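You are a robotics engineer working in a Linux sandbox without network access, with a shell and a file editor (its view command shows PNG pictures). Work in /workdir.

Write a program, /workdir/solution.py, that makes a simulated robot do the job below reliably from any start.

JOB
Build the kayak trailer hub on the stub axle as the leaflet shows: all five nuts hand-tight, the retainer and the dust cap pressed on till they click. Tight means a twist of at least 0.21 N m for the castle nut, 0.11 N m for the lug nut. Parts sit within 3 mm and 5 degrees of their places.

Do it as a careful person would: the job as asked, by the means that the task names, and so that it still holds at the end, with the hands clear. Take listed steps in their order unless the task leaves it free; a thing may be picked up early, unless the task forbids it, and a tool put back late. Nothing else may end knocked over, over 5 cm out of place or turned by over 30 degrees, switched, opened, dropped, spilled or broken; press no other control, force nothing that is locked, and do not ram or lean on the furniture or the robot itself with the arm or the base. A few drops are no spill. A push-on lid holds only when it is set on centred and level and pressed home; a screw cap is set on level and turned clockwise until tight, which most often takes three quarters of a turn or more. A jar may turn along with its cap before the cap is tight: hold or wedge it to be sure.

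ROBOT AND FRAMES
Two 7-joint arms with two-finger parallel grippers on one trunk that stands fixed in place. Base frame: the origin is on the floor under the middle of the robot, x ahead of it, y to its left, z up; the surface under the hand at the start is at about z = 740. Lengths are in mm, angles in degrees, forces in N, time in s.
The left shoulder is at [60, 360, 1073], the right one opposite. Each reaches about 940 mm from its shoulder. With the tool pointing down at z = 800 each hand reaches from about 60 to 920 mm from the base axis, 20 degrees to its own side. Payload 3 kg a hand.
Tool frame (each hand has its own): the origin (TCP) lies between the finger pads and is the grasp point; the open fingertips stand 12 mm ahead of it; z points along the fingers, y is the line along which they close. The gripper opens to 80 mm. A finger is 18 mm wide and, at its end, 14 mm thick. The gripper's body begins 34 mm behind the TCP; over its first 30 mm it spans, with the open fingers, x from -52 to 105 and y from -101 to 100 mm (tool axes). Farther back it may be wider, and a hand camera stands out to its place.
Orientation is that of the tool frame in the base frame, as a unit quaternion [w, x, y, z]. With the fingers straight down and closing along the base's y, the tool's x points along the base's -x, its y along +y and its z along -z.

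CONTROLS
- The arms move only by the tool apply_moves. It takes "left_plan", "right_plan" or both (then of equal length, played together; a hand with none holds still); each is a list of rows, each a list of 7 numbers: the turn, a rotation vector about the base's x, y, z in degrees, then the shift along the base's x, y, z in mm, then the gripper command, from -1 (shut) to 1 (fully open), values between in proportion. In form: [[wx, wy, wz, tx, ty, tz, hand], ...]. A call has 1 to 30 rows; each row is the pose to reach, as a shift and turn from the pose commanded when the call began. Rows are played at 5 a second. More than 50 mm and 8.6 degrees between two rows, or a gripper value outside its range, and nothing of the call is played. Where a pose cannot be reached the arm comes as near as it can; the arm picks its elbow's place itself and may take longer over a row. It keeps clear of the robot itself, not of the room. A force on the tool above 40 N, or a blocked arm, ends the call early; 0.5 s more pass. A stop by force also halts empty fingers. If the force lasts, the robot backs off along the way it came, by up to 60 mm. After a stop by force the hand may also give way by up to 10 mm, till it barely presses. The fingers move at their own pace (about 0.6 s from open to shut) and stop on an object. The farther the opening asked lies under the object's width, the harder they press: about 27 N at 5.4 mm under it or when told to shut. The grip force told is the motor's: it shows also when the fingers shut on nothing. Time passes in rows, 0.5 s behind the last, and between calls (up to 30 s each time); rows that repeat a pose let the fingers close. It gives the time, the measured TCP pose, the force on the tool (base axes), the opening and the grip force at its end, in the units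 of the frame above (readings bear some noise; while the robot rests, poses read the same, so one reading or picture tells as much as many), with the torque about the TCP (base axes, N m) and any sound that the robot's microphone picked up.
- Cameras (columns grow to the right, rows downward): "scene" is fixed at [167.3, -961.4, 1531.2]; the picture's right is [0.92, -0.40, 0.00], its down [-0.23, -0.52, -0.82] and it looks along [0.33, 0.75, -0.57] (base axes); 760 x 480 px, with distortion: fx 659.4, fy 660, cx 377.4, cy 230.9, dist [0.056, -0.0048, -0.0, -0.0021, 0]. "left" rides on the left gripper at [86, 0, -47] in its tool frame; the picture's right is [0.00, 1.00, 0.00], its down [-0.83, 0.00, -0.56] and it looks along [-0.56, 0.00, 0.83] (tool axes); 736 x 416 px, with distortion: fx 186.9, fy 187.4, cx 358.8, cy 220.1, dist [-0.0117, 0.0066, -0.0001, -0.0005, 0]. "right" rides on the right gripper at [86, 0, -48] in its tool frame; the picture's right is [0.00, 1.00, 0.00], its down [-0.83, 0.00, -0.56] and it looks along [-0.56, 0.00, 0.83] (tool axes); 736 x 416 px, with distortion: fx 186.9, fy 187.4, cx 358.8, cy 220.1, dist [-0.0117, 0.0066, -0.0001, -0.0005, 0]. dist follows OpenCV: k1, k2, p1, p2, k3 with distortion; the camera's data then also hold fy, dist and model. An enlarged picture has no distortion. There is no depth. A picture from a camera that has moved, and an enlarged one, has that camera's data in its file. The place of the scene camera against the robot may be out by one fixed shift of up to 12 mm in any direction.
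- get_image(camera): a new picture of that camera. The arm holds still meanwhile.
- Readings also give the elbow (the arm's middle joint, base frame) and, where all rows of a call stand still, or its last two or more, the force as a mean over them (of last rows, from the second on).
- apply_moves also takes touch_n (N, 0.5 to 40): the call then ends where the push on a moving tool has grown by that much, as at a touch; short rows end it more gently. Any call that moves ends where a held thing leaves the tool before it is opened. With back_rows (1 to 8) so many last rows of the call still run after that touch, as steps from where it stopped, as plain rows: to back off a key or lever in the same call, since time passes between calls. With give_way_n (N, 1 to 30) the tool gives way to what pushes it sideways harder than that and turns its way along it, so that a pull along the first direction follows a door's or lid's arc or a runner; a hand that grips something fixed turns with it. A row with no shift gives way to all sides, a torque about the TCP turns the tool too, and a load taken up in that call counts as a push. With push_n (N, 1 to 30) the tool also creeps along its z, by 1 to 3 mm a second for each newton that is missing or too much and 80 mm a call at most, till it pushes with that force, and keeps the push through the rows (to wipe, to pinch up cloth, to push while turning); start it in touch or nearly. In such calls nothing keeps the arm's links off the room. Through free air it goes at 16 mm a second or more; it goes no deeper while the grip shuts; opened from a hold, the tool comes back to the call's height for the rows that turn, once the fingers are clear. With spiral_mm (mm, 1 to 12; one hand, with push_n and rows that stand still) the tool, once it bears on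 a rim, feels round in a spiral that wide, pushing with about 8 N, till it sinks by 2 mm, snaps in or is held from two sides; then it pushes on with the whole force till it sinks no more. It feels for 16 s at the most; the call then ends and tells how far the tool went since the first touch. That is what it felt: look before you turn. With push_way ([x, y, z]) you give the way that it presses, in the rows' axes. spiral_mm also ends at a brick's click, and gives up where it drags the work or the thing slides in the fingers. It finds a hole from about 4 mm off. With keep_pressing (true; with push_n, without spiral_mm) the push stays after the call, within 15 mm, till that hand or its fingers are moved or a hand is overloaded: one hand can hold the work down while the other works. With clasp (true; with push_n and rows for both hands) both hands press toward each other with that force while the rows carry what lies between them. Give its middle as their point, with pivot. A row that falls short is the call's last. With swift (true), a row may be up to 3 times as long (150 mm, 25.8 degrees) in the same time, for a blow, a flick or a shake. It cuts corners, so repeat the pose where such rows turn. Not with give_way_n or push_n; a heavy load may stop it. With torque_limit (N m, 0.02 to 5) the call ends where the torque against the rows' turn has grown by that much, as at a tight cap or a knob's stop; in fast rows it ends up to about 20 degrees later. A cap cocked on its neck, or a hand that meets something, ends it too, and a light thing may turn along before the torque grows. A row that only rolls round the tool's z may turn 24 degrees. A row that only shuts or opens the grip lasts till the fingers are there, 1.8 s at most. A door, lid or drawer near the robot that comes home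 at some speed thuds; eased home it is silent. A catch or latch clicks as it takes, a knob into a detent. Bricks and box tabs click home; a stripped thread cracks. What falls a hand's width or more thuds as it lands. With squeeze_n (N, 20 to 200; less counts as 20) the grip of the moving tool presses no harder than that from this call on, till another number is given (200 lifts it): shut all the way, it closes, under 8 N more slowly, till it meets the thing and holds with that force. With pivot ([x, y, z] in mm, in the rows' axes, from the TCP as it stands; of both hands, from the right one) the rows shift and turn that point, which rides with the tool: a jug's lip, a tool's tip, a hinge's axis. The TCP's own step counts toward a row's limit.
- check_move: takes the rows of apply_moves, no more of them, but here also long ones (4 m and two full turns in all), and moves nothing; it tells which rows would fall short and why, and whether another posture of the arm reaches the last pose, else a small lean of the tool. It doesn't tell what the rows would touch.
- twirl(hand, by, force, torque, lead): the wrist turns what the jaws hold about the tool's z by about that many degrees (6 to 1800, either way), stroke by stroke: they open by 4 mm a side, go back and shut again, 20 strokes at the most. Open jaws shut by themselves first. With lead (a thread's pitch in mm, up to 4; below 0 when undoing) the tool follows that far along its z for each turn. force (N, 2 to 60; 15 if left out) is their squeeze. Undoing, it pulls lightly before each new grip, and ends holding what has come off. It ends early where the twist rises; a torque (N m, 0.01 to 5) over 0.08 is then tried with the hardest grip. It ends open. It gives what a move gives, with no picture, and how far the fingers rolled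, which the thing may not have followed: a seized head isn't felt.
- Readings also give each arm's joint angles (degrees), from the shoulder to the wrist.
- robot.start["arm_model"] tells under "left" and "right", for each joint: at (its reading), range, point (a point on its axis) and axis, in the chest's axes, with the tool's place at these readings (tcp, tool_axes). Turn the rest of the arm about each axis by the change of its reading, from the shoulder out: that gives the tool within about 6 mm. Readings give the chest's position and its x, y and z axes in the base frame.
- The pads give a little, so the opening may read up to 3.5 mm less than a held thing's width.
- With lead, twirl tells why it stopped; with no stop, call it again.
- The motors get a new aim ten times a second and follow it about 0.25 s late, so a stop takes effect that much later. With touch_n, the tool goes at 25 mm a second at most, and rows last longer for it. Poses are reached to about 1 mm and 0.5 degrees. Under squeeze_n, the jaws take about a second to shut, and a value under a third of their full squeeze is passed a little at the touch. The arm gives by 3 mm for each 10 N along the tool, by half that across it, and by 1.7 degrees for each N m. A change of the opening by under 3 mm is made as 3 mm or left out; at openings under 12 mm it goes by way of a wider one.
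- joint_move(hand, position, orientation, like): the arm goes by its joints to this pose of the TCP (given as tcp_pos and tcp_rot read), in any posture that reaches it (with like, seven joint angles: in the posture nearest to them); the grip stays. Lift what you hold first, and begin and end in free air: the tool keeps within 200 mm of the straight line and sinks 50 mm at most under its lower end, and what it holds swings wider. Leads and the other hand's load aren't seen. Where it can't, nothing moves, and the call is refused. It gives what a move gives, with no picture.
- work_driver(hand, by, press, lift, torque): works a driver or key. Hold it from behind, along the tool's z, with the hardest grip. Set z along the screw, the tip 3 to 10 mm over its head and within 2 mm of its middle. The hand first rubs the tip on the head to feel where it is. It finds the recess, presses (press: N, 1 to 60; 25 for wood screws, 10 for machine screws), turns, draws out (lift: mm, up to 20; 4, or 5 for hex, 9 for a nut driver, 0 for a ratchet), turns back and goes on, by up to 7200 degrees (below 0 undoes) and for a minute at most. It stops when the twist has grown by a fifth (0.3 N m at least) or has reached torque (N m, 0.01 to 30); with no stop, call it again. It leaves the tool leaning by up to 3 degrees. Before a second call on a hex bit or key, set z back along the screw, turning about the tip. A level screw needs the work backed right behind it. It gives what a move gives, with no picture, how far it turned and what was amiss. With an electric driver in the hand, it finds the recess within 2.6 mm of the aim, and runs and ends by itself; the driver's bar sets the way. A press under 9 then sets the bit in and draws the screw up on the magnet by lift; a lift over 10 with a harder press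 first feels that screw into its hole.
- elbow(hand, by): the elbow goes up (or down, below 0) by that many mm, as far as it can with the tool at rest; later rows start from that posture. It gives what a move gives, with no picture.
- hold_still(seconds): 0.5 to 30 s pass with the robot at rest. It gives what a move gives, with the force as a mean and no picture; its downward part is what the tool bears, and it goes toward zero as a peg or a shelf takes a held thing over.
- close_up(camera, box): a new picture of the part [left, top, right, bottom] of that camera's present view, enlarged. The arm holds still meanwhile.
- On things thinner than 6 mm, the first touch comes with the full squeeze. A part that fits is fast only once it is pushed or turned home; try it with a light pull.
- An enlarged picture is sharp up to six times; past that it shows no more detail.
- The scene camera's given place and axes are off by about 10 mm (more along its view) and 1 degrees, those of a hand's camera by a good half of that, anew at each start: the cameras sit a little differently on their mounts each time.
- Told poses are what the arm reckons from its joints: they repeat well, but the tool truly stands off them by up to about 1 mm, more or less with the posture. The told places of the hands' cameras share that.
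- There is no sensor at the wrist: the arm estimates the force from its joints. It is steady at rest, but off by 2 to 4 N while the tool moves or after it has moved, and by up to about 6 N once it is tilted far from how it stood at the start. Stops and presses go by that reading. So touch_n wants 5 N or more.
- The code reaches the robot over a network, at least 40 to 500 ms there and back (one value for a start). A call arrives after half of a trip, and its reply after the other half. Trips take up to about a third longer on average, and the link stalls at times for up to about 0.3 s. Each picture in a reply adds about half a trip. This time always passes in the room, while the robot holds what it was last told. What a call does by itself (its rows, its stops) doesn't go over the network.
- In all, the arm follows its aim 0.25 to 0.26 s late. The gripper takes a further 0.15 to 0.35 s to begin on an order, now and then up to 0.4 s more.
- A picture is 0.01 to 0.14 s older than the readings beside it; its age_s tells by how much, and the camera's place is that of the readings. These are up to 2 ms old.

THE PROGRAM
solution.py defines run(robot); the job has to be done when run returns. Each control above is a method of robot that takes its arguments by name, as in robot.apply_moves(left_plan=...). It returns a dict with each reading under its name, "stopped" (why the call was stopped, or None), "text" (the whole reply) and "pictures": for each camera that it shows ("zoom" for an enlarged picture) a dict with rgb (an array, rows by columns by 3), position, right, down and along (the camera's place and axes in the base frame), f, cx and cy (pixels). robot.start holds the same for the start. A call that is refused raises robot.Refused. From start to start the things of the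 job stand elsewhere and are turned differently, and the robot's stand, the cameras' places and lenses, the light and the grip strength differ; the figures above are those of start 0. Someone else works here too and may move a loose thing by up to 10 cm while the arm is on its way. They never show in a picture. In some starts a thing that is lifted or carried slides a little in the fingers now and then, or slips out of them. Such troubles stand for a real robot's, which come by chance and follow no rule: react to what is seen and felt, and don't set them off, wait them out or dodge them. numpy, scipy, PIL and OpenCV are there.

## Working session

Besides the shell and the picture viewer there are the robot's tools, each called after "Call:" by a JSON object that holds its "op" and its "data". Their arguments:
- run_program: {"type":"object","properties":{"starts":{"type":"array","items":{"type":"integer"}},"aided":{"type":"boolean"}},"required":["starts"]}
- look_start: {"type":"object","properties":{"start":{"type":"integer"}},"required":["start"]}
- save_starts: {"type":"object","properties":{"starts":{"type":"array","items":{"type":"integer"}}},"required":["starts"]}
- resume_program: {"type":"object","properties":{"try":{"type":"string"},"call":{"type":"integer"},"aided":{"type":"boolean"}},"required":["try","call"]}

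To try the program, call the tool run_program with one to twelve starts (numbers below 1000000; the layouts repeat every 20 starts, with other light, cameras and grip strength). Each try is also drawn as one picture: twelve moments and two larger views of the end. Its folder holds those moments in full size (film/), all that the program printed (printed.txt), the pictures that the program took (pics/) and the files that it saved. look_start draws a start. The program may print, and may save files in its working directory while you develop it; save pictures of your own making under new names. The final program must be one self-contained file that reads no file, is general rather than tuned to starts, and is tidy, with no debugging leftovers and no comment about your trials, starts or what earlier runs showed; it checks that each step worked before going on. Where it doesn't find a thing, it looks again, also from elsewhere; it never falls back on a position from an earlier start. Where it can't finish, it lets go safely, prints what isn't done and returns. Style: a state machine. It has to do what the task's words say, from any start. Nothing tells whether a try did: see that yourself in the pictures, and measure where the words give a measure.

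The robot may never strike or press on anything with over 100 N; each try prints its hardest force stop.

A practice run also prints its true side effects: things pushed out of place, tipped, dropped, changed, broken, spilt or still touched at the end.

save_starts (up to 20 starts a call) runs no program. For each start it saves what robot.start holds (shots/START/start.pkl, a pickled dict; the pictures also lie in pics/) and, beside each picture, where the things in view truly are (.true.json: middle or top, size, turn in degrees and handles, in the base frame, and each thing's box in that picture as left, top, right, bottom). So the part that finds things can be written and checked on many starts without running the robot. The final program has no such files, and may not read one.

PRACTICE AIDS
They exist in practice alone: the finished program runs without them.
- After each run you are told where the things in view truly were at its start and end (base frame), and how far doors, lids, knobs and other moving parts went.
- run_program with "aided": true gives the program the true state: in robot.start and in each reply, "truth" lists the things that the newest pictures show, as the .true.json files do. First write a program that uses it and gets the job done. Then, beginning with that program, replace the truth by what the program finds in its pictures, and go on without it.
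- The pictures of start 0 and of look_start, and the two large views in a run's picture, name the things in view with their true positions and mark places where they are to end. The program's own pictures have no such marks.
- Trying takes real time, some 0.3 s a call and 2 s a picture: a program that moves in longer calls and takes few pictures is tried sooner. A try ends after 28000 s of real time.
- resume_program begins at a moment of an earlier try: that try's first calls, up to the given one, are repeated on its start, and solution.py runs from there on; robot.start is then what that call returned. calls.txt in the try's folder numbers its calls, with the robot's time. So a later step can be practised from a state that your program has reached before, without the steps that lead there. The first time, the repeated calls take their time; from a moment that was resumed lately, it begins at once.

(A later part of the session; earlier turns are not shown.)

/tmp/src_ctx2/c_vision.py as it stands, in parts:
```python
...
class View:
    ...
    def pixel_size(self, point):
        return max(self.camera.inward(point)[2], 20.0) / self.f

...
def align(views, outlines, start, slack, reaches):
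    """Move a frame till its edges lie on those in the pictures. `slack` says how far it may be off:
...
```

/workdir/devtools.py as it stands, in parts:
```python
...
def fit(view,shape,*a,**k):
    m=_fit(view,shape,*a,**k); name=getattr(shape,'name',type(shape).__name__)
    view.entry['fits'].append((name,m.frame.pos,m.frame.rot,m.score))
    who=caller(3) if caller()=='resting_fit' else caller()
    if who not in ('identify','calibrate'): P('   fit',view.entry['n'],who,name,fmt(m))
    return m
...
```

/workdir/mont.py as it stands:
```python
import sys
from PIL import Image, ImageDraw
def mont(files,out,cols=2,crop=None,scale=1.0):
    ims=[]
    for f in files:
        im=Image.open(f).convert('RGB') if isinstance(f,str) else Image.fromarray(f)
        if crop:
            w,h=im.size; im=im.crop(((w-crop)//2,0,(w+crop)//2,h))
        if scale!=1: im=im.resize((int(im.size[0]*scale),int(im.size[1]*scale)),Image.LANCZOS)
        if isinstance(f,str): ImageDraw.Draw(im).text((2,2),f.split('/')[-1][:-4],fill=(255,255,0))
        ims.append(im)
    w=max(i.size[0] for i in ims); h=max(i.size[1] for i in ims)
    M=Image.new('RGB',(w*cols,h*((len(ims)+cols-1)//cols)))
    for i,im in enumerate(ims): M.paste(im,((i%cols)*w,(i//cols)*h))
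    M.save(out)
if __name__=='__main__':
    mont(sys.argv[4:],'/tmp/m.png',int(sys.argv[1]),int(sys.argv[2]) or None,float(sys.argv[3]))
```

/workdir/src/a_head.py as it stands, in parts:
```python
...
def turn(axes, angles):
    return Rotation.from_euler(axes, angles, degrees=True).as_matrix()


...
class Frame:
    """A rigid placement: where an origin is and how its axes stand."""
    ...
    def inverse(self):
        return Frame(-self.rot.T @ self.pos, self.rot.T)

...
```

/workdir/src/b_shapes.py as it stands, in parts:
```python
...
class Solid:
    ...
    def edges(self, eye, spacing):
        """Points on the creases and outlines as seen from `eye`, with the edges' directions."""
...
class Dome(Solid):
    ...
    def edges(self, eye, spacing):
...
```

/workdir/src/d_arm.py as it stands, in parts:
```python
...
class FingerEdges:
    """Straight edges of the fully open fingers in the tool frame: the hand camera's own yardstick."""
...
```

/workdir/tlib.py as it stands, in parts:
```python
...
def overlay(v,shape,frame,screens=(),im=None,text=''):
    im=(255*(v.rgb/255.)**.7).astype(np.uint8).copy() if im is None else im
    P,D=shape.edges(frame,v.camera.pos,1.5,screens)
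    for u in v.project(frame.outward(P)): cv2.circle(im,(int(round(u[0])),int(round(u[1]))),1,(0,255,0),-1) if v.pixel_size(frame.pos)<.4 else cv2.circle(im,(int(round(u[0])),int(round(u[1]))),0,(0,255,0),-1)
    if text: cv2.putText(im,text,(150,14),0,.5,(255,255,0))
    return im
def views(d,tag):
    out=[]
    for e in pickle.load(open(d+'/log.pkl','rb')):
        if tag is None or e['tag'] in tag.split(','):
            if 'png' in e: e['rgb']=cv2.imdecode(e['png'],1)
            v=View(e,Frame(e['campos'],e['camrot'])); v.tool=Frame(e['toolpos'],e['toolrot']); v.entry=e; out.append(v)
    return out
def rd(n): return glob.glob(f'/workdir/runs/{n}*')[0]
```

Call:
{"op": "run_program", "data": {"starts": [4,6,7,8,9,11,13,14,16,17,18,19], "aided": true}}

```text
start 4: the program ran to its end; ended at 1854 s after 1161 calls; force stops 0; side effects: none; picture: runs/038_start4/film.png
truly, at the start (base frame, mm): grease seal middle [492.0, -15.0, 744.0], turned -160.0 degrees; taper bearing middle [360.0, 328.0, 748.0], turned 41.0 degrees; taper bearing middle [385.0, -40.0, 747.0], turned -65.0 degrees; alloy wheel hub middle [493.0, 259.0, 786.0], turned -93.0 degrees; spindle washer middle [642.0, -62.0, 760.0], turned -101.0 degrees; castle nut middle [348.0, 152.0, 749.0], turned 94.0 degrees; blue nut retainer middle [385.0, 52.0, 746.0], turned 7.0 degrees; lug nut middle [563.0, 402.0, 749.0], turned -109.0 degrees; lug nut middle [329.0, 226.0, 749.0], turned 23.0 degrees; lug nut middle [514.0, -161.0, 749.0], turned 150.0 degrees; lug nut middle [354.0, -174.0, 749.0], turned 159.0 degrees; dust cap middle [661.0, 171.0, 756.0], turned 17.0 degrees; washer stand middle [642.0, -62.0, 752.0], turned -101.0 degrees
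truly, at the end (base frame, mm): grease seal middle [500.0, 100.0, 776.0], turned -111.0 degrees; taper bearing middle [500.0, 100.0, 787.0], turned 34.0 degrees; taper bearing middle [500.0, 100.0, 843.0], turned -27.0 degrees; alloy wheel hub middle [500.0, 100.0, 817.0], turned -97.0 degrees; spindle washer middle [499.0, 100.0, 852.0], turned -90.0 degrees; castle nut middle [500.0, 100.0, 863.0], turned 153.0 degrees; blue nut retainer middle [500.0, 100.0, 868.0], turned 62.0 degrees; lug nut middle [531.0, 60.0, 857.0], turned 98.0 degrees; lug nut middle [460.0, 69.0, 857.0], turned -113.0 degrees; lug nut middle [469.0, 140.0, 857.0], turned -82.0 degrees; lug nut middle [540.0, 131.0, 857.0], turned 128.0 degrees; dust cap middle [500.0, 100.0, 868.0], turned 25.0 degrees; wheel chock middle [900.0, -420.0, 790.0], turned -96.0 degrees
Setback: the right arm did not get there: stopped in row 9 (right hand): the held thing left the tool; the commanded pose is now the measured one
Setback: the right arm did not get there: stopped in row 10 (right hand): the held thing left the tool; the commanded pose is now the measured one
The hub is built.
step 12 calls 1161 real 2724 cpu 36

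start 6: the program did not end by itself; ended at 13 s after 11 calls; force stops 0; side effects: none; picture: runs/038_start6/film.png
truly, at the start (base frame, mm): grease seal middle [470.0, -5.0, 744.0], turned 46.0 degrees; taper bearing middle [627.0, 169.0, 748.0], turned -109.0 degrees; taper bearing middle [564.0, -235.0, 747.0], turned -63.0 degrees; alloy wheel hub middle [592.0, 363.0, 786.0], turned -11.0 degrees; spindle washer middle [702.0, -181.0, 760.0], turned -65.0 degrees; castle nut middle [502.0, -133.0, 749.0], turned -100.0 degrees; blue nut retainer middle [682.0, -55.0, 746.0], turned -118.0 degrees; lug nut middle [760.0, -24.0, 749.0], turned -169.0 degrees; lug nut middle [497.0, 94.0, 749.0], turned 111.0 degrees; lug nut middle [526.0, -326.0, 749.0], turned 121.0 degrees; lug nut middle [500.0, -204.0, 749.0], turned -64.0 degrees; dust cap middle [702.0, -400.0, 756.0], turned 145.0 degrees
truly, at the end (base frame, mm): grease seal middle [470.0, -5.0, 744.0], turned 46.0 degrees; taper bearing middle [627.0, 169.0, 748.0], turned -109.0 degrees; taper bearing middle [564.0, -235.0, 747.0], turned -63.0 degrees; alloy wheel hub middle [592.0, 363.0, 786.0], turned -11.0 degrees; spindle washer middle [702.0, -181.0, 760.0], turned -65.0 degrees; castle nut middle [502.0, -133.0, 749.0], turned -100.0 degrees; blue nut retainer middle [682.0, -55.0, 746.0], turned -118.0 degrees; lug nut middle [760.0, -24.0, 749.0], turned -169.0 degrees; lug nut middle [497.0, 94.0, 749.0], turned 111.0 degrees; lug nut middle [526.0, -326.0, 749.0], turned 121.0 degrees; lug nut middle [500.0, -204.0, 749.0], turned -64.0 degrees; dust cap middle [702.0, -400.0, 756.0], turned 145.0 degrees

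start 7: the program ran to its end; ended at 2013 s after 1212 calls; force stops 0; side effects: none; picture: runs/038_start7/film.png
truly, at the start (base frame, mm): grease seal middle [715.0, -79.0, 744.0], turned -150.0 degrees; taper bearing middle [535.0, 407.0, 748.0], turned -180.0 degrees; taper bearing middle [551.0, -99.0, 747.0], turned -101.0 degrees; alloy wheel hub middle [695.0, 168.0, 786.0], turned -70.0 degrees; spindle washer middle [578.0, -211.0, 760.0], turned -103.0 degrees; castle nut middle [754.0, 36.0, 749.0], turned -17.0 degrees; blue nut retainer middle [782.0, -232.0, 746.0], turned 172.0 degrees; lug nut middle [420.0, 60.0, 749.0], turned -175.0 degrees; lug nut middle [544.0, 295.0, 749.0], turned 70.0 degrees; lug nut middle [542.0, -365.0, 749.0], turned -14.0 degrees; lug nut middle [431.0, -200.0, 749.0], turned 32.0 degrees; dust cap middle [461.0, -46.0, 756.0], turned 44.0 degrees; washer stand middle [578.0, -211.0, 752.0], turned -103.0 degrees
truly, at the end (base frame, mm): grease seal middle [600.0, 0.0, 776.0], turned -180.0 degrees; taper bearing middle [600.0, 0.0, 787.0], turned -178.0 degrees; taper bearing middle [600.0, 0.0, 843.0], turned -154.0 degrees; alloy wheel hub middle [600.0, 0.0, 817.0], turned -89.0 degrees; spindle washer middle [600.0, 0.0, 852.0], turned -110.0 degrees; castle nut middle [600.0, 0.0, 863.0], turned 120.0 degrees; blue nut retainer middle [600.0, 0.0, 868.0], turned 159.0 degrees; lug nut middle [563.0, 35.0, 857.0], turned -133.0 degrees; lug nut middle [637.0, -35.0, 857.0], turned -133.0 degrees; lug nut middle [635.0, 37.0, 857.0], turned -103.0 degrees; lug nut middle [565.0, -37.0, 857.0], turned -163.0 degrees; dust cap middle [600.0, 0.0, 868.0], turned 1.0 degrees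; washer stand middle [578.0, -211.0, 752.0], turned -103.0 degrees
Setback: the left arm did not get there: stopped in row 3 (left hand): the held thing left the tool; the commanded pose is now the measured one
The hub is built.
step 12 calls 1212 real 2882 cpu 36

start 8: the program ran to its end; ended at 2421 s after 1476 calls; force stops 0; side effects: none; picture: runs/038_start8/film.png
truly, at the start (base frame, mm): grease seal middle [602.0, 144.0, 744.0], turned -166.0 degrees; taper bearing middle [379.0, 58.0, 748.0], turned -69.0 degrees; taper bearing middle [473.0, -345.0, 747.0], turned -73.0 degrees; alloy wheel hub middle [587.0, -4.0, 786.0], turned 108.0 degrees; spindle washer middle [601.0, -376.0, 760.0], turned -128.0 degrees; castle nut middle [600.0, -259.0, 749.0], turned -166.0 degrees; blue nut retainer middle [607.0, -153.0, 746.0], turned 165.0 degrees; lug nut middle [393.0, -224.0, 749.0], turned -79.0 degrees; lug nut middle [418.0, 205.0, 749.0], turned -68.0 degrees; lug nut middle [515.0, -118.0, 749.0], turned 156.0 degrees; lug nut middle [392.0, -368.0, 749.0], turned -135.0 degrees; dust cap middle [345.0, -116.0, 756.0], turned -129.0 degrees; washer stand middle [601.0, -376.0, 752.0], turned -128.0 degrees; leaflet middle [833.0, -285.0, 873.0], turned -95.0 degrees
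truly, at the end (base frame, mm): grease seal middle [500.0, -200.0, 776.0], turned 162.0 degrees; taper bearing middle [500.0, -200.0, 787.0], turned -132.0 degrees; taper bearing middle [500.0, -200.0, 843.0], turned -120.0 degrees; alloy wheel hub middle [500.0, -200.0, 817.0], turned 88.0 degrees; spindle washer middle [500.0, -200.0, 852.0], turned -130.0 degrees; castle nut middle [500.0, -200.0, 863.0], turned -11.0 degrees; blue nut retainer middle [500.0, -200.0, 868.0], turned 6.0 degrees; lug nut middle [465.0, -163.0, 857.0], turned 103.0 degrees; lug nut middle [463.0, -235.0, 857.0], turned 74.0 degrees; lug nut middle [537.0, -165.0, 857.0], turned 133.0 degrees; lug nut middle [535.0, -237.0, 857.0], turned -33.0 degrees; dust cap middle [500.0, -200.0, 868.0], turned -160.0 degrees; washer stand middle [601.0, -376.0, 752.0], turned -128.0 degrees; leaflet middle [833.0, -285.0, 873.0], turned -95.0 degrees; work gloves middle [866.0, 298.0, 753.0], turned -82.0 degrees
Setback: the left arm did not get there: stopped in row 18 (left hand): the held thing left the tool; the commanded pose is now the measured one
Setback: the lug nut does not go onto its seat
The hub is built.
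step 12 calls 1476 real 3416 cpu 60

start 9: the program ran to its end; ended at 221 s after 210 calls; force stops 0; side effects: none; picture: runs/038_start9/film.png
truly, at the start (base frame, mm): grease seal middle [696.0, -72.0, 744.0], turned 23.0 degrees; taper bearing middle [510.0, 429.0, 748.0], turned 28.0 degrees; taper bearing middle [536.0, -65.0, 747.0], turned -90.0 degrees; alloy wheel hub middle [722.0, 248.0, 786.0], turned -66.0 degrees; spindle washer middle [779.0, -9.0, 760.0], turned -78.0 degrees; castle nut middle [796.0, -125.0, 749.0], turned 103.0 degrees; blue nut retainer middle [672.0, -264.0, 746.0], turned 11.0 degrees; lug nut middle [602.0, 423.0, 749.0], turned 128.0 degrees; lug nut middle [511.0, 152.0, 749.0], turned -11.0 degrees; lug nut middle [555.0, -259.0, 749.0], turned -70.0 degrees; lug nut middle [627.0, -170.0, 749.0], turned -59.0 degrees; dust cap middle [546.0, -154.0, 756.0], turned 103.0 degrees; washer stand middle [779.0, -9.0, 752.0], turned -78.0 degrees
truly, at the end (base frame, mm): grease seal middle [696.0, -72.0, 744.0], turned 23.0 degrees; taper bearing middle [510.0, 429.0, 748.0], turned 28.0 degrees; taper bearing middle [536.0, -65.0, 747.0], turned -90.0 degrees; alloy wheel hub middle [722.0, 248.0, 786.0], turned -66.0 degrees; spindle washer middle [779.0, -9.0, 760.0], turned -78.0 degrees; castle nut middle [796.0, -125.0, 749.0], turned 103.0 degrees; blue nut retainer middle [672.0, -264.0, 746.0], turned 11.0 degrees; lug nut middle [602.0, 423.0, 749.0], turned 128.0 degrees; lug nut middle [511.0, 152.0, 749.0], turned -11.0 degrees; lug nut middle [555.0, -259.0, 749.0], turned -70.0 degrees; lug nut middle [627.0, -170.0, 749.0], turned -59.0 degrees; dust cap middle [546.0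, -154.0, 756.0], turned 103.0 degrees
Setback: the left camera does not show the fingers clearly
Setback: the left camera does not show the fingers clearly
Setback: the left camera does not show the fingers clearly
Setback: the left camera does not show the fingers clearly
Setback: the left camera does not show the fingers clearly
Setback: the left camera does not show the fingers clearly
Setback: the left camera does not show the fingers clearly
Setback: the left camera does not show the fingers clearly
Setback: the left camera does not show the fingers clearly
Not done: grease seal, inner bearing, hub, outer bearing, washer, castle nut, retainer, lug nut, lug nut, lug nut, lug nut, dust cap.
step 0 calls 210 real 229 cpu 46

start 11: the program ran to its end; ended at 1863 s after 1215 calls; force stops 0; side effects: none; picture: runs/038_start11/film.png
truly, at the start (base frame, mm): grease seal middle [481.0, 32.0, 744.0], turned -149.0 degrees; taper bearing middle [446.0, 120.0, 748.0], turned -96.0 degrees; taper bearing middle [531.0, -190.0, 747.0], turned -89.0 degrees; alloy wheel hub middle [577.0, 262.0, 786.0], turned 78.0 degrees; spindle washer middle [662.0, -203.0, 760.0], turned -108.0 degrees; castle nut middle [562.0, -114.0, 749.0], turned -124.0 degrees; blue nut retainer middle [736.0, -89.0, 746.0], turned 84.0 degrees; lug nut middle [705.0, 17.0, 749.0], turned -23.0 degrees; lug nut middle [498.0, -47.0, 749.0], turned -160.0 degrees; lug nut middle [436.0, -324.0, 749.0], turned 168.0 degrees; lug nut middle [445.0, -118.0, 749.0], turned -173.0 degrees; dust cap middle [457.0, -213.0, 756.0], turned 71.0 degrees; washer stand middle [662.0, -203.0, 752.0], turned -108.0 degrees; leaflet middle [919.0, 52.0, 873.0], turned -89.0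 degrees
truly, at the end (base frame, mm): grease seal middle [600.0, 0.0, 776.0], turned -103.0 degrees; taper bearing middle [600.0, 0.0, 787.0], turned -67.0 degrees; taper bearing middle [600.0, 0.0, 843.0], turned -105.0 degrees; alloy wheel hub middle [600.0, 0.0, 817.0], turned 90.0 degrees; spindle washer middle [600.0, 0.0, 852.0], turned -126.0 degrees; castle nut middle [600.0, 0.0, 863.0], turned 130.0 degrees; blue nut retainer middle [600.0, 0.0, 868.0], turned 72.0 degrees; lug nut middle [636.0, -36.0, 857.0], turned -136.0 degrees; lug nut middle [564.0, 36.0, 857.0], turned 165.0 degrees; lug nut middle [636.0, 36.0, 857.0], turned -165.0 degrees; lug nut middle [564.0, -35.0, 857.0], turned 134.0 degrees; dust cap middle [600.0, 0.0, 868.0], turned 57.0 degrees; washer stand middle [662.0, -203.0, 752.0], turned -108.0 degrees
Setback: the right arm did not get there: stopped in row 9 (right hand): the held thing left the tool; the commanded pose is now the measured one
Setback: the right arm did not get there: stopped in row 3 (right hand): the held thing left the tool; the commanded pose is now the measured one
The hub is built.
step 12 calls 1215 real 2686 cpu 36

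start 13: the program ran to its end; ended at 1809 s after 1217 calls; force stops 0; side effects: none; picture: runs/038_start13/film.png
truly, at the start (base frame, mm): grease seal middle [462.0, 166.0, 744.0], turned 149.0 degrees; taper bearing middle [451.0, 308.0, 748.0], turned -3.0 degrees; taper bearing middle [503.0, -77.0, 747.0], turned -119.0 degrees; alloy wheel hub middle [649.0, 258.0, 786.0], turned -26.0 degrees; spindle washer middle [717.0, -48.0, 760.0], turned -65.0 degrees; castle nut middle [464.0, -5.0, 749.0], turned -109.0 degrees; blue nut retainer middle [705.0, 106.0, 746.0], turned -168.0 degrees; lug nut middle [494.0, 455.0, 749.0], turned -101.0 degrees; lug nut middle [498.0, 404.0, 749.0], turned -175.0 degrees; lug nut middle [709.0, -158.0, 749.0], turned -150.0 degrees; lug nut middle [554.0, -207.0, 749.0], turned -101.0 degrees; dust cap middle [643.0, -201.0, 756.0], turned -10.0 degrees; washer stand middle [717.0, -48.0, 752.0], turned -65.0 degrees
truly, at the end (base frame, mm): grease seal middle [600.0, 100.0, 776.0], turned 180.0 degrees; taper bearing middle [600.0, 100.0, 787.0], turned -2.0 degrees; taper bearing middle [600.0, 99.0, 843.0], turned -143.0 degrees; alloy wheel hub middle [600.0, 100.0, 817.0], turned -3.0 degrees; spindle washer middle [600.0, 100.0, 852.0], turned -98.0 degrees; castle nut middle [600.0, 100.0, 863.0], turned 171.0 degrees; blue nut retainer middle [600.0, 100.0, 868.0], turned -135.0 degrees; lug nut middle [566.0, 138.0, 857.0], turned 162.0 degrees; lug nut middle [634.0, 62.0, 857.0], turned 102.0 degrees; lug nut middle [562.0, 66.0, 857.0], turned -108.0 degrees; lug nut middle [638.0, 134.0, 857.0], turned -168.0 degrees; dust cap middle [600.0, 100.0, 868.0], turned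 -28.0 degrees
Setback: the left arm was stopped: stopped in row 9 (left hand): the held thing left the tool; the commanded pose is now the measured one
Setback: the left arm did not get there: stopped in row 5 (left hand): the held thing left the tool; the commanded pose is now the measured one
Setback: the left arm did not get there: stopped in row 13 (left hand): the held thing left the tool; the commanded pose is now the measured one
Setback: the right arm did not get there: stopped in row 14 (right hand): the held thing left the tool; the commanded pose is now the measured one
The hub is built.
step 12 calls 1217 real 2608 cpu 39

start 14: the program ran to its end; ended at 1904 s after 1272 calls; force stops 0; side effects: none; picture: runs/038_start14/film.png
truly, at the start (base frame, mm): grease seal middle [454.0, 334.0, 744.0], turned -127.0 degrees; taper bearing middle [512.0, 190.0, 748.0], turned -125.0 degrees; taper bearing middle [485.0, -182.0, 747.0], turned -74.0 degrees; alloy wheel hub middle [702.0, 201.0, 786.0], turned -3.0 degrees; spindle washer middle [723.0, -83.0, 760.0], turned -93.0 degrees; castle nut middle [531.0, 94.0, 749.0], turned -94.0 degrees; blue nut retainer middle [655.0, -214.0, 746.0], turned -66.0 degrees; lug nut middle [735.0, 93.0, 749.0], turned 7.0 degrees; lug nut middle [788.0, 310.0, 749.0], turned 21.0 degrees; lug nut middle [709.0, -159.0, 749.0], turned -3.0 degrees; lug nut middle [573.0, -172.0, 749.0], turned 41.0 degrees; dust cap middle [444.0, -92.0, 756.0], turned 131.0 degrees; washer stand middle [723.0, -83.0, 752.0], turned -93.0 degrees
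truly, at the end (base frame, mm): grease seal middle [600.0, 0.0, 776.0], turned -124.0 degrees; taper bearing middle [600.0, 0.0, 787.0], turned -118.0 degrees; taper bearing middle [600.0, 0.0, 843.0], turned -105.0 degrees; alloy wheel hub middle [600.0, 0.0, 817.0], turned 84.0 degrees; spindle washer middle [600.0, 1.0, 852.0], turned 156.0 degrees; castle nut middle [600.0, 0.0, 863.0], turned -61.0 degrees; blue nut retainer middle [600.0, 0.0, 868.0], turned -85.0 degrees; lug nut middle [568.0, 40.0, 857.0], turned -141.0 degrees; lug nut middle [788.0, 310.0, 749.0], turned 21.0 degrees; lug nut middle [561.0, -32.0, 857.0], turned -111.0 degrees; lug nut middle [639.0, 32.0, 857.0], turned -111.0 degrees; dust cap middle [444.0, -92.0, 756.0], turned 131.0 degrees
Setback: the hand cannot get at the lug nut
Setback: the hand cannot get at the lug nut
Setback: the hand cannot get at the lug nut
Setback: the hand cannot get at the lug nut
Setback: the hand cannot get at the lug nut
Setback: the hand cannot get at the lug nut
Setback: the hand cannot get at the lug nut
Setback: the hand cannot get at the lug nut
Setback: the hand cannot get at the lug nut
Not done: lug nut, dust cap.
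step 10 calls 1272 real 2418 cpu 45

start 16: the program ran to its end; ended at 1668 s after 1102 calls; force stops 0; side effects: none; picture: runs/038_start16/film.png
truly, at the start (base frame, mm): grease seal middle [604.0, 104.0, 744.0], turned 111.0 degrees; taper bearing middle [524.0, 225.0, 748.0], turned -96.0 degrees; taper bearing middle [490.0, -69.0, 747.0], turned -92.0 degrees; alloy wheel hub middle [692.0, 302.0, 786.0], turned -26.0 degrees; spindle washer middle [678.0, -160.0, 760.0], turned -100.0 degrees; castle nut middle [714.0, 71.0, 749.0], turned 82.0 degrees; blue nut retainer middle [438.0, -367.0, 746.0], turned -97.0 degrees; lug nut middle [722.0, 143.0, 749.0], turned -149.0 degrees; lug nut middle [420.0, 242.0, 749.0], turned -125.0 degrees; lug nut middle [678.0, -86.0, 749.0], turned 100.0 degrees; lug nut middle [556.0, -203.0, 749.0], turned -3.0 degrees; dust cap middle [484.0, -261.0, 756.0], turned 9.0 degrees; washer stand middle [678.0, -160.0, 752.0], turned -100.0 degrees
truly, at the end (base frame, mm): grease seal middle [600.0, 0.0, 776.0], turned 169.0 degrees; taper bearing middle [600.0, 0.0, 787.0], turned -85.0 degrees; taper bearing middle [600.0, 0.0, 843.0], turned -119.0 degrees; alloy wheel hub middle [600.0, 0.0, 817.0], turned -2.0 degrees; spindle washer middle [599.0, 0.0, 852.0], turned -102.0 degrees; castle nut middle [600.0, 0.0, 863.0], turned -170.0 degrees; blue nut retainer middle [600.0, 0.0, 868.0], turned -97.0 degrees; lug nut middle [635.0, -37.0, 857.0], turned 102.0 degrees; lug nut middle [566.0, 37.0, 857.0], turned 104.0 degrees; lug nut middle [638.0, 35.0, 857.0], turned -108.0 degrees; lug nut middle [563.0, -34.0, 857.0], turned -167.0 degrees; dust cap middle [600.0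, 0.0, 868.0], turned -7.0 degrees
The hub is built.
step 12 calls 1102 real 2966 cpu 33

start 17: the program did not end by itself; ended at 12 s after 11 calls; force stops 0; side effects: none; picture: runs/038_start17/film.png
truly, at the start (base frame, mm): grease seal middle [628.0, -147.0, 744.0], turned 34.0 degrees; taper bearing middle [480.0, 196.0, 748.0], turned -85.0 degrees; taper bearing middle [522.0, -111.0, 747.0], turned -83.0 degrees; alloy wheel hub middle [639.0, 142.0, 786.0], turned 59.0 degrees; spindle washer middle [719.0, -145.0, 760.0], turned -74.0 degrees; castle nut middle [529.0, -232.0, 749.0], turned -74.0 degrees; blue nut retainer middle [800.0, 25.0, 746.0], turned 84.0 degrees; lug nut middle [560.0, 341.0, 749.0], turned -40.0 degrees; lug nut middle [613.0, 367.0, 749.0], turned 74.0 degrees; lug nut middle [433.0, 8.0, 749.0], turned 159.0 degrees; lug nut middle [423.0, -262.0, 749.0], turned 155.0 degrees; dust cap middle [573.0, -317.0, 756.0], turned 142.0 degrees; washer stand middle [719.0, -145.0, 752.0], turned -74.0 degrees
truly, at the end (base frame, mm): grease seal middle [628.0, -147.0, 744.0], turned 34.0 degrees; taper bearing middle [480.0, 196.0, 748.0], turned -85.0 degrees; taper bearing middle [522.0, -111.0, 747.0], turned -83.0 degrees; alloy wheel hub middle [639.0, 142.0, 786.0], turned 59.0 degrees; spindle washer middle [719.0, -145.0, 760.0], turned -74.0 degrees; castle nut middle [529.0, -232.0, 749.0], turned -74.0 degrees; blue nut retainer middle [800.0, 25.0, 746.0], turned 84.0 degrees; lug nut middle [560.0, 341.0, 749.0], turned -40.0 degrees; lug nut middle [613.0, 367.0, 749.0], turned 74.0 degrees; lug nut middle [433.0, 8.0, 749.0], turned 159.0 degrees; lug nut middle [423.0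, -262.0, 749.0], turned 155.0 degrees; dust cap middle [573.0, -317.0, 756.0], turned 142.0 degrees

start 18: the program did not end by itself; ended at 22 s after 20 calls; force stops 0; side effects: none; picture: runs/038_start18/film.png
truly, at the start (base frame, mm): grease seal middle [409.0, -67.0, 744.0], turned -1.0 degrees; taper bearing middle [530.0, 297.0, 748.0], turned -49.0 degrees; taper bearing middle [443.0, -190.0, 747.0], turned -115.0 degrees; alloy wheel hub middle [657.0, -85.0, 786.0], turned 76.0 degrees; spindle washer middle [678.0, -241.0, 760.0], turned -95.0 degrees; castle nut middle [740.0, -353.0, 749.0], turned 29.0 degrees; blue nut retainer middle [524.0, -465.0, 746.0], turned 102.0 degrees; lug nut middle [430.0, 227.0, 749.0], turned -58.0 degrees; lug nut middle [587.0, 122.0, 749.0], turned -79.0 degrees; lug nut middle [514.0, -334.0, 749.0], turned -137.0 degrees; lug nut middle [447.0, 14.0, 749.0], turned -141.0 degrees; dust cap middle [436.0, -325.0, 756.0], turned -98.0 degrees
truly, at the end (base frame, mm): grease seal middle [409.0, -67.0, 744.0], turned -1.0 degrees; taper bearing middle [530.0, 297.0, 748.0], turned -49.0 degrees; taper bearing middle [443.0, -190.0, 747.0], turned -115.0 degrees; alloy wheel hub middle [657.0, -85.0, 786.0], turned 76.0 degrees; spindle washer middle [678.0, -241.0, 760.0], turned -95.0 degrees; castle nut middle [740.0, -353.0, 749.0], turned 29.0 degrees; blue nut retainer middle [524.0, -465.0, 746.0], turned 102.0 degrees; lug nut middle [430.0, 227.0, 749.0], turned -58.0 degrees; lug nut middle [587.0, 122.0, 749.0], turned -79.0 degrees; lug nut middle [514.0, -334.0, 749.0], turned -137.0 degrees; lug nut middle [447.0, 14.0, 749.0], turned -141.0 degrees; dust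 cap middle [436.0, -325.0, 756.0], turned -98.0 degrees; washer stand middle [678.0, -241.0, 752.0], turned -95.0 degrees; leaflet middle [885.0, -136.0, 873.0], turned -91.0 degrees

start 19: the program ran to its end; ended at 1995 s after 1099 calls; force stops 0; side effects: none; picture: runs/038_start19/film.png
truly, at the start (base frame, mm): grease seal middle [512.0, -20.0, 744.0], turned 131.0 degrees; taper bearing middle [628.0, 400.0, 748.0], turned -78.0 degrees; taper bearing middle [591.0, -116.0, 747.0], turned -100.0 degrees; alloy wheel hub middle [766.0, 466.0, 786.0], turned -81.0 degrees; spindle washer middle [764.0, -39.0, 760.0], turned -72.0 degrees; castle nut middle [776.0, 128.0, 749.0], turned -132.0 degrees; blue nut retainer middle [625.0, -207.0, 746.0], turned 17.0 degrees; lug nut middle [520.0, 461.0, 749.0], turned -63.0 degrees; lug nut middle [554.0, 302.0, 749.0], turned 118.0 degrees; lug nut middle [609.0, 29.0, 749.0], turned 147.0 degrees; lug nut middle [587.0, -53.0, 749.0], turned 75.0 degrees; dust cap middle [713.0, -140.0, 756.0], turned -150.0 degrees
truly, at the end (base frame, mm): grease seal middle [650.0, 100.0, 776.0], turned 168.0 degrees; taper bearing middle [650.0, 100.0, 787.0], turned -81.0 degrees; taper bearing middle [650.0, 100.0, 843.0], turned -75.0 degrees; alloy wheel hub middle [650.0, 101.0, 817.0], turned -97.0 degrees; spindle washer middle [649.0, 100.0, 852.0], turned -107.0 degrees; castle nut middle [650.0, 100.0, 863.0], turned -115.0 degrees; blue nut retainer middle [650.0, 100.0, 868.0], turned -2.0 degrees; lug nut middle [619.0, 141.0, 857.0], turned 98.0 degrees; lug nut middle [681.0, 60.0, 857.0], turned 98.0 degrees; lug nut middle [690.0, 132.0, 857.0], turned -113.0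 degrees; lug nut middle [610.0, 69.0, 857.0], turned -113.0 degrees; dust cap middle [650.0, 101.0, 868.0], turned -172.0 degrees
Setback: the grease seal is no longer where it was
The hub is built.
step 12 calls 1099 real 2796 cpu 34
```

```bash
cd /workdir; for s in 6 17 18; do ls runs/038_start$s; cat runs/038_start$s/printed.txt | tail -5; tail -4 runs/038_start$s/calls.txt; done; head -30 runs/038_start9/trace.txt; free -g
```

```text
calls.txt
film
film.png
pics
printed.txt
solution.py
trace.txt
8 9.2 s hold_still
9 11.3 s apply_moves
10 12.6 s hold_still
11 12.8 s close_up
calls.txt
film
film.png
pics
printed.txt
solution.py
trace.txt
8 8.2 s hold_still
9 10.2 s apply_moves
10 11.3 s hold_still
11 11.4 s close_up
calls.txt
film
film.png
pics
printed.txt
solution.py
trace.txt
17 18.2 s hold_still
18 20.8 s apply_moves
19 21.9 s hold_still
20 22.0 s close_up
SURVEY call 4 t 2.5 grease seal
   calib left [-4.63  5.96 17.12] 0.27
   calib left [-4.65  6.26 17.15] 0.27
   calib left [-4.64  6.04 17.12] 0.25
   SETBACK the left camera does not show the fingers clearly
      TRUE [([696.0, -72.0, 744.0], 0)]
RECOVER call 24 t 23.0 grease seal
SURVEY call 30 t 31.9 grease seal
   calib left [-4.63  5.94 17.12] 0.28
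   calib left [-4.64  6.25 17.15] 0.26
   calib left [-4.63  6.15 17.14] 0.25
   SETBACK the left camera does not show the fingers clearly
      TRUE [([696.0, -72.0, 744.0], 0)]
RECOVER call 46 t 46.1 grease seal
SURVEY call 52 t 55.0 grease seal
   calib left [-4.63  6.07 17.14] 0.28
   calib left [-4.65  6.17 17.15] 0.27
   calib left [-4.61  6.04 17.19] 0.26
   SETBACK the left camera does not show the fingers clearly
      TRUE [([696.0, -72.0, 744.0], 0)]
RECOVER call 68 t 69.1 grease seal
SURVEY call 74 t 78.0 grease seal
   calib left [-4.63  6.1  17.15] 0.28
   calib left [-4.66  6.26 17.15] 0.26
   calib left [-4.62  6.11 17.14] 0.25
   SETBACK the left camera does not show the fingers clearly
      TRUE [([696.0, -72.0, 744.0], 0)]
RECOVER call 90 t 92.4 grease seal
SURVEY call 96 t 101.2 grease seal
   calib left [-4.64  5.95 17.13] 0.28
               total        used        free      shared  buff/cache   available
Mem:               3           0           3           0           0           3
Swap:              0           0           0
```

```bash
cd /workdir; cat tlib.py shw.py | head -70; cat devtools.py | head -60; grep -h calib runs/038*/trace.txt runs/036*/trace.txt| awk '{print}' | grep -v "17.1" | head -50 | tr -s ' ' | paste - - -
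```

```text
import pickle, numpy as np, cv2, glob, json
src=''.join(open(f).read() for f in sorted(glob.glob('/workdir/src/[a-y]_*.py')))
exec(compile(src,'core','exec'))
from mont import mont
def overlay(v,shape,frame,screens=(),im=None,text=''):
    im=(255*(v.rgb/255.)**.7).astype(np.uint8).copy() if im is None else im
    P,D=shape.edges(frame,v.camera.pos,1.5,screens)
    for u in v.project(frame.outward(P)): cv2.circle(im,(int(round(u[0])),int(round(u[1]))),1,(0,255,0),-1) if v.pixel_size(frame.pos)<.4 else cv2.circle(im,(int(round(u[0])),int(round(u[1]))),0,(0,255,0),-1)
    if text: cv2.putText(im,text,(150,14),0,.5,(255,255,0))
    return im
def views(d,tag):
    out=[]
    for e in pickle.load(open(d+'/log.pkl','rb')):
        if tag is None or e['tag'] in tag.split(','):
            if 'png' in e: e['rgb']=cv2.imdecode(e['png'],1)
            v=View(e,Frame(e['campos'],e['camrot'])); v.tool=Frame(e['toolpos'],e['toolrot']); v.entry=e; out.append(v)
    return out
def rd(n): return glob.glob(f'/workdir/runs/{n}*')[0]
import sys,glob,pickle,cv2,numpy as np
from tlib import *
d=sorted(glob.glob('/workdir/runs/*'))[-1] if sys.argv[1]=='last' else glob.glob(f'/workdir/runs/{sys.argv[1]}*')[0]
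sel=sys.argv[2].split(','); ims=[]
K={k.name:k for k in (*LEAFLET,AXLE)}; K['Shape']=AXLE_TIP
for v in views(d,None):
    e=v.entry
    if e['tag'] in sel or str(e['n']) in sel:
        im=(255*(v.rgb/255.)**.7).astype(np.uint8).copy(); txt=''
        if e['fits'] and len(sys.argv)<=5:
            n,p,r,s=max(e['fits'],key=lambda f:f[3]); txt='%s %.2f'%(n,s)
            if n in K: overlay(v,K[n],Frame(p,r),im=im)
        c=0 if e['tag']=='study' and v.f<400 else 130
        im=np.ascontiguousarray(im[::-1,::-1][:,c:im.shape[1]-c]); cv2.putText(im,'%d %s %s'%(e['n'],e['tag'],txt),(3,16),0,.55,(255,255,0),1); ims.append(im)
print(len(ims)); mont(ims,'/tmp/m.png',int(sys.argv[3]) if len(sys.argv)>3 else 3,None,float(sys.argv[4]) if len(sys.argv)>4 else 1)


import pickle, time, sys, traceback, os
LOG=[]; OUT=[]
def P(*a):
    s=' '.join(str(x) for x in a); OUT.append(s); open('trace.txt','a').write(s+'\n')
def caller(n=2): return sys._getframe(n).f_code.co_name
_look=Arm.look
def look(self,point,half,tag=''):
    v=_look(self,point,half)
    ok,buf=cv2.imencode('.png',v.rgb)
    v.entry=dict(tag=tag or caller(),side=self.side,png=buf,f=v.f,cx=v.centre[0],cy=v.centre[1],campos=v.camera.pos,camrot=v.camera.rot,toolpos=v.tool.pos,toolrot=v.tool.rot,gap=float(self.reading('finger_gap')),t=self.readings['time_s'],fits=[],n=len(LOG))
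    LOG.append(v.entry); return v
Arm.look=look
def save(): pickle.dump(LOG,open('log.pkl','wb'))
def fmt(m): return f"{m.frame.pos.round(2)} tilt {m.frame.tilt:.1f} yaw {m.frame.yaw:.1f} score {m.score:.2f}"
_fit=fit
def fit(view,shape,*a,**k):
    m=_fit(view,shape,*a,**k); name=getattr(shape,'name',type(shape).__name__)
    view.entry['fits'].append((name,m.frame.pos,m.frame.rot,m.score))
    who=caller(3) if caller()=='resting_fit' else caller()
    if who not in ('identify','calibrate'): P('   fit',view.entry['n'],who,name,fmt(m))
    return m
def show(a,tag=''):
    r=a.readings; h=a.side
    P('  ',tag,'t',r['time_s'],'p',r[h+'_tcp_pos'],'yaw %.1f'%pose_of(a.tool(),a.pose[3])[3],'F',r[h+'_wrist_force'],'T',r[h+'_wrist_torque'],'gap',r[h+'_finger_gap'],r.get('heard',''),(r['stopped'] or '')[:150])
 calib left [-5.81 -3.17 7.76] 0.38	 calib right [-0.83 0.43 -6.76] 0.41	 calib left [-1.41 0.63 -4.14] 0.44
 calib right [ 3.67 1.33 -3.79] 0.43	 calib left [-4.93 2.08 9.1 ] 0.36	 calib right [ 4.34 -2.95 -5.43] 0.42
 calib left [-2.78 -1.18 -1.16] 0.42	 calib right [-2.19 5.19 -7.47] 0.40	 calib left [-5.54 0.54 4.98] 0.42
 calib left [2.14 2.79 0.92] 0.42	 calib right [ 3.95 1.85 -3.22] 0.45	 calib left [-0.79 2.55 -1.94] 0.44
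 calib right [-1.32 4.15 -1.64] 0.41	 calib left [-2.93 1.05 3.55] 0.44	 calib right [-3.4 0.86 0.2 ] 0.43
 calib left [ 2.55 -3.56 -2.58] 0.44	 calib right [-0.47 6.41 -5.65] 0.40	 calib left [-4.66 5.89 17.05] 0.27
 calib left [-4.6 6.05 17.2 ] 0.26	 calib left [-4.66 5.93 17.06] 0.26	 calib left [ 3.36 1.01 -3.05] 0.44
 calib right [ 0.96 -1.3 -5.14] 0.40	 calib left [-5.59 -2.57 8.23] 0.25	 calib right [-0.85 0.54 -6.78] 0.38
 calib left [-1.74 2.44 3.48] 0.41	 calib right [-9.59 0.03 10.18] 0.27	 calib left [-1.41 0.84 -4.15] 0.41
 calib right [ 3.69 1.48 -3.85] 0.42	 calib left [ 8.01 5.89 -3.11] 0.46	 calib right [-3.32 2.2 5.72] 0.27
 calib left [2.15 2.55 0.86] 0.41	 calib right [ 4.02 1.68 -3.06] 0.42	 calib left [ 4.94 0.53 -11.37] 0.35
 calib right [-2.86 -0.14 -0.36] 0.43	 calib left [-0.74 2.3 -1.87] 0.41	 calib right [-1.34 4.37 -1.7 ] 0.40
 calib left [2.81 2.51 6.32] 0.31	 calib right [ 1.62 -0.27 -0.09] 0.42	 calib left [-2.89 1.2 3.62] 0.38
 calib right [-3.4 0.62 0.19] 0.38	 calib left [ 2.51 -3.56 -2.63] 0.45	 calib right [-0.48 6.3 -5.72] 0.40
 calib left [-4.36 6.51 15.42] 0.14	 calib left [-1.88 5.3 14.03] 0.16	 calib left [-4.36 6.48 15.43] 0.15
 calib left [-5.19 5.69 14.74] 0.15	 calib left [-4.47 6.49 16.52] 0.19	 calib left [-4.28 6.55 15.01] 0.15
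 calib left [-4.35 6.43 15.22] 0.15	 calib left [-4.45 6.54 16.49] 0.18	
```

```bash
cd /workdir; cat > t_.py <<'E'
from tlib import *
import tracemalloc,time
vs=[v for v in views(rd('038_start9'),'calibrate')][:3]
told=Frame(np.array([86.0, 0.0, -47.0]), turn("YZ", [-34.15, 90]))
for v in vs: v.camera=told
F=FingerEdges(vs[0].entry['gap']); slack=[6,6,6,1.2,1.2,1.2]
tracemalloc.start(); t=time.time()
rough=fit(vs[0],F,[Frame(d*told.axis) for d in (0,-20,20)],(15,15,15),slack,tries=8)
print(tracemalloc.get_traced_memory()[1]/1e6,time.time()-t,vs[0].pixel_size(np.zeros(3)),rough.score)
fine=align(vs[1:],[F.edges()]*2,rough.frame,slack,(6,4,3,2,2)); print(fine.score,(fine.frame.inverse()@told).pos-told.pos, Rotation.from_matrix(fine.frame.rot).as_rotvec(degrees=True))
mont([overlay(v,F,fine.frame) for v in vs[1:]],'/tmp/m.png',2,None,1)
E
python3 t_.py
```

```text
737.562749 1.4564590454101562 0.2799386851827941 0.55760258436203
0.26863014698028564 [-4.62557557  5.95799191 17.11560803] [ 0.3590799   0.37500567 -0.45082195]
```

View /tmp/m.png

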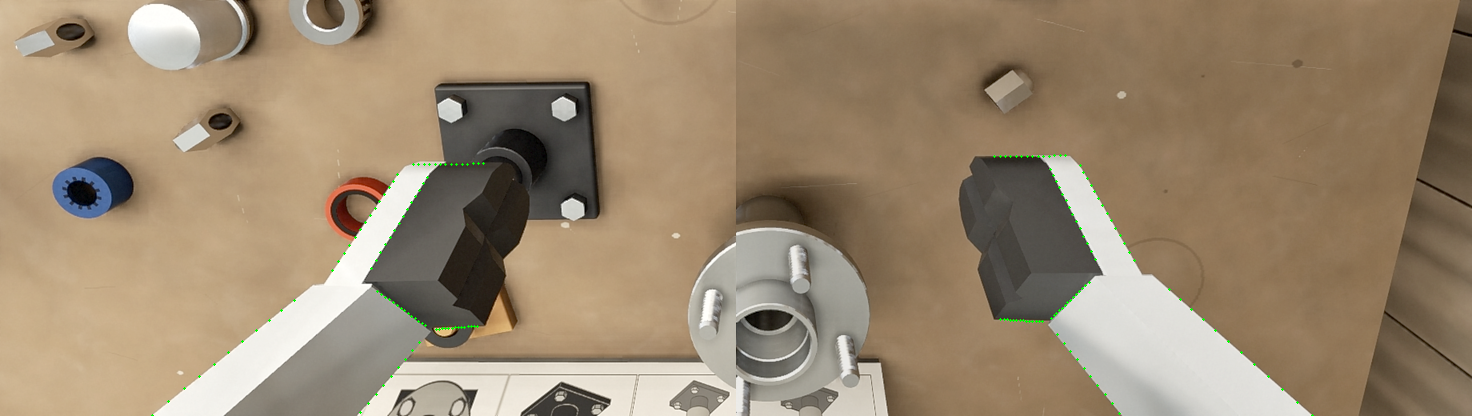

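```bash
cd /workdir; grep -n -E "CHOOSE|SETBACK|cannot|SEARCH|item" runs/038_start14/trace.txt | sed -n 1,62p | cut -c1-220
```

```text
10:   item dust cap [444.4 -92.7 756.5] tilt 0 yaw 0 score 0.94
11:   item grease seal [454.8 333.4 744. ] tilt 0 yaw 0 score 0.94
12:   item inner bearing [512.9 189.4 747.5] tilt 0 yaw -0 score 0.79
13:   item castle nut [532.1  93.8 747. ] tilt 0 yaw 26 score 0.87
14:   item stub axle [599.9   0.1 809.3] tilt 0 yaw -0 score 0.63
15:   item washer [724.6 -84.  759.5] tilt 0 yaw 0 score 0.84
16:   item washer stand [724.6 -84.  752. ] tilt 0 yaw 0 score 1.00
17:   item lug nut [735.5  92.7 749.5] tilt 90 yaw 5 score 0.72
18:   item hub [702.7 201.2 786.5] tilt 0 yaw -0 score 0.65
19:   item lug nut [789.  309.7 749.5] tilt 90 yaw -6 score 0.73
20:   item outer bearing [ 484.7 -182.2  747.5] tilt 0 yaw -0 score 0.77
21:   item lug nut [ 573.3 -171.4  749.5] tilt 90 yaw 68 score 0.69
22:   item retainer [ 655.4 -213.8  746. ] tilt 0 yaw 0 score 0.88
23:   item lug nut [ 709.1 -158.7  749.5] tilt 90 yaw -29 score 0.79
24:CHOOSE grease seal left [455. 333. 753.   0.   0.   0.] cost 0.9 put None cpu 0.1 [  5.  -5. -18. 122.  -2.  62. -12.]
39:CHOOSE inner bearing left [513. 189. 753. -15.   0.   0.] cost 0.0 put None cpu 0.0 [ 36.  26.  -3. 104.   2.  50.  32.]
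56:CHOOSE hub left [703. 199. 827. -90.  20.   0.] cost 3.9 put [562. 300. 828.  -7.  20.   0.] cpu 0.7 [ 43.  27. -10. 103.   6.  50.  30.]
65:CHOOSE hub left [559. 300. 824.  -8.   0.   0.] cost 0.0 put None cpu 0.5 [ 22.  23. -15. 118.   6.  60.  -4.]
83:CHOOSE outer bearing right [ 485. -182.  762.   30.    0.    0.] cost 0.2 put None cpu 0.1 [-19.  -4.   6. 122.   1.  62. -14.]
102:CHOOSE washer right [725. -84. 768. 105.   0.   0.] cost 1.8 put None cpu 0.0 [ 19.  27.  17. 104. -10.  50.  41.]
122:CHOOSE castle nut left [531.  96. 757. -64. -30.   0.] cost 2.7 put [557. 211. 758. -17. -30.   0.] cpu 0.3 [ 15.  -5. -27. 122.  -3.  62. -11.]
132:CHOOSE castle nut left [559. 210. 758. -17.   0.   0.] cost 0.0 put None cpu 0.1 [ -5.  -4.  -8. 122.  -1.  62. -13.]
184:CHOOSE retainer right [ 655. -214.  754.   15.    0.    0.] cost 0.0 put None cpu 0.1 [ -7.  -4.  -6. 123.  -0.  62. -13.]
218:CHOOSE lug nut right [ 709. -159.  754.   87.    0.    0.] cost 1.3 put [ 650. -210.  755.   59.    0.    0.] cpu 0.2 [ 29.  26.   6. 104.  -3.  50.  42.]
227:CHOOSE lug nut right [ 658. -215.  757.  -31.   50.    0.] cost 2.5 put [ 644. -212.  768.   14.  -33.    0.] cpu 0.2 [  5.  36.   9. 113. -10.  32. -38.]
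236:CHOOSE lug nut right [ 649. -210.  762.  -16.    0.    0.] cost 0.1 put None cpu 0.0 [ 13.  34.   2. 135.   2. -22.  -3.]
277:CHOOSE lug nut left [ 736.   93.  754. -128.    0.    0.] cost 1.9 put [500. 180. 755.  23.   0.   0.] cpu 0.3 [  0.  -5. -13. 122.  -1.  62. -12.]
287:CHOOSE lug nut right [489. 185. 757. 159.  50.   0.] cost 2.8 put [496. 175. 768.  51. -33.   0.] cpu 0.3 [ 13.  -5. -26. 122.  -2.  62. -11.]
296:CHOOSE lug nut left [500. 179. 762. -39.   0.   0.] cost 0.1 put None cpu 0.1 [-12.  -4.  -1. 122.   0.  62. -14.]
338:CHOOSE lug nut right [ 573. -171.  754.   41.    0.    0.] cost 0.1 put [ 560. -210.  755.   17.    0.    0.] cpu 0.3 [ 16.  -5. -29. 123.  -3.  62. -11.]
347:CHOOSE lug nut right [ 569. -207.  757.   17.   50.    0.] cost 0.8 put [ 584. -212.  768.   16.  -33.    0.] cpu 0.3 [ 32.  26. -13. 132.  14.  23. -10.]
356:CHOOSE lug nut right [ 590. -210.  762.  -14.    0.    0.] cost 0.1 put None cpu 0.0 [  0.  32.  19. 144.  18. -30. -20.]
392:   SETBACK the hand cannot get at the lug nut
395:SEARCH call 986 t 1536.9 lug nut
397:   item dust cap [444.4 -92.7 756.5] tilt 0 yaw 0 score 0.94
398:   item grease seal [600.7  -0.1 781. ] tilt 3 yaw -3 score 0.94
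399:   item inner bearing [600.3   0.1 846.9] tilt 1 yaw 0 score 0.79
400:   item castle nut [600.3  -0.2 861.3] tilt 0 yaw -2 score 0.87
401:   item stub axle [599.9   0.1 809.3] tilt 0 yaw -0 score 0.63
402:   item washer [600.3   0.6 852. ] tilt 0 yaw -3 score 0.84
403:   item washer stand [724.6 -84.  752. ] tilt 0 yaw 0 score 1.00
404:   item lug nut [567.9  39.9 858.5] tilt 0 yaw -21 score 0.72
405:   item hub [599.9   0.1 817.3] tilt 0 yaw -5 score 0.65
406:   item outer bearing [598.8   0.4 843.7] tilt 1 yaw -6 score 0.77
407:   item lug nut [638.7  32.4 857.8] tilt 0 yaw 9 score 0.69
408:   item retainer [599.9   0.  867.9] tilt 0 yaw -6 score 0.88
409:   item lug nut [561.3 -31.6 855.6] tilt 2 yaw 10 score 0.79
410:   item lug nut [789.2 309.7 749.5] tilt 90 yaw -12 score 0.72
411:   SETBACK the hand cannot get at the lug nut
414:SEARCH call 1028 t 1595.1 lug nut
415:   item dust cap [444.4 -92.7 756.5] tilt 0 yaw 0 score 0.94
416:   item grease seal [600.7  -0.1 781. ] tilt 3 yaw -3 score 0.94
417:   item inner bearing [600.3   0.1 846.9] tilt 1 yaw 0 score 0.79
418:   item castle nut [600.3  -0.2 861.3] tilt 0 yaw -2 score 0.87
419:   item stub axle [599.9   0.1 809.3] tilt 0 yaw -0 score 0.63
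420:   item washer [600.3   0.6 852. ] tilt 0 yaw -3 score 0.84
421:   item washer stand [724.6 -84.  752. ] tilt 0 yaw 0 score 1.00
422:   item lug nut [567.9  39.9 858.5] tilt 0 yaw -21 score 0.72
423:   item hub [599.9   0.1 817.3] tilt 0 yaw -5 score 0.65
424:   item outer bearing [598.8   0.4 843.7] tilt 1 yaw -6 score 0.77
425:   item lug nut [638.7  32.4 857.8] tilt 0 yaw 9 score 0.69
426:   item retainer [599.9   0.  867.9] tilt 0 yaw -6 score 0.88
```

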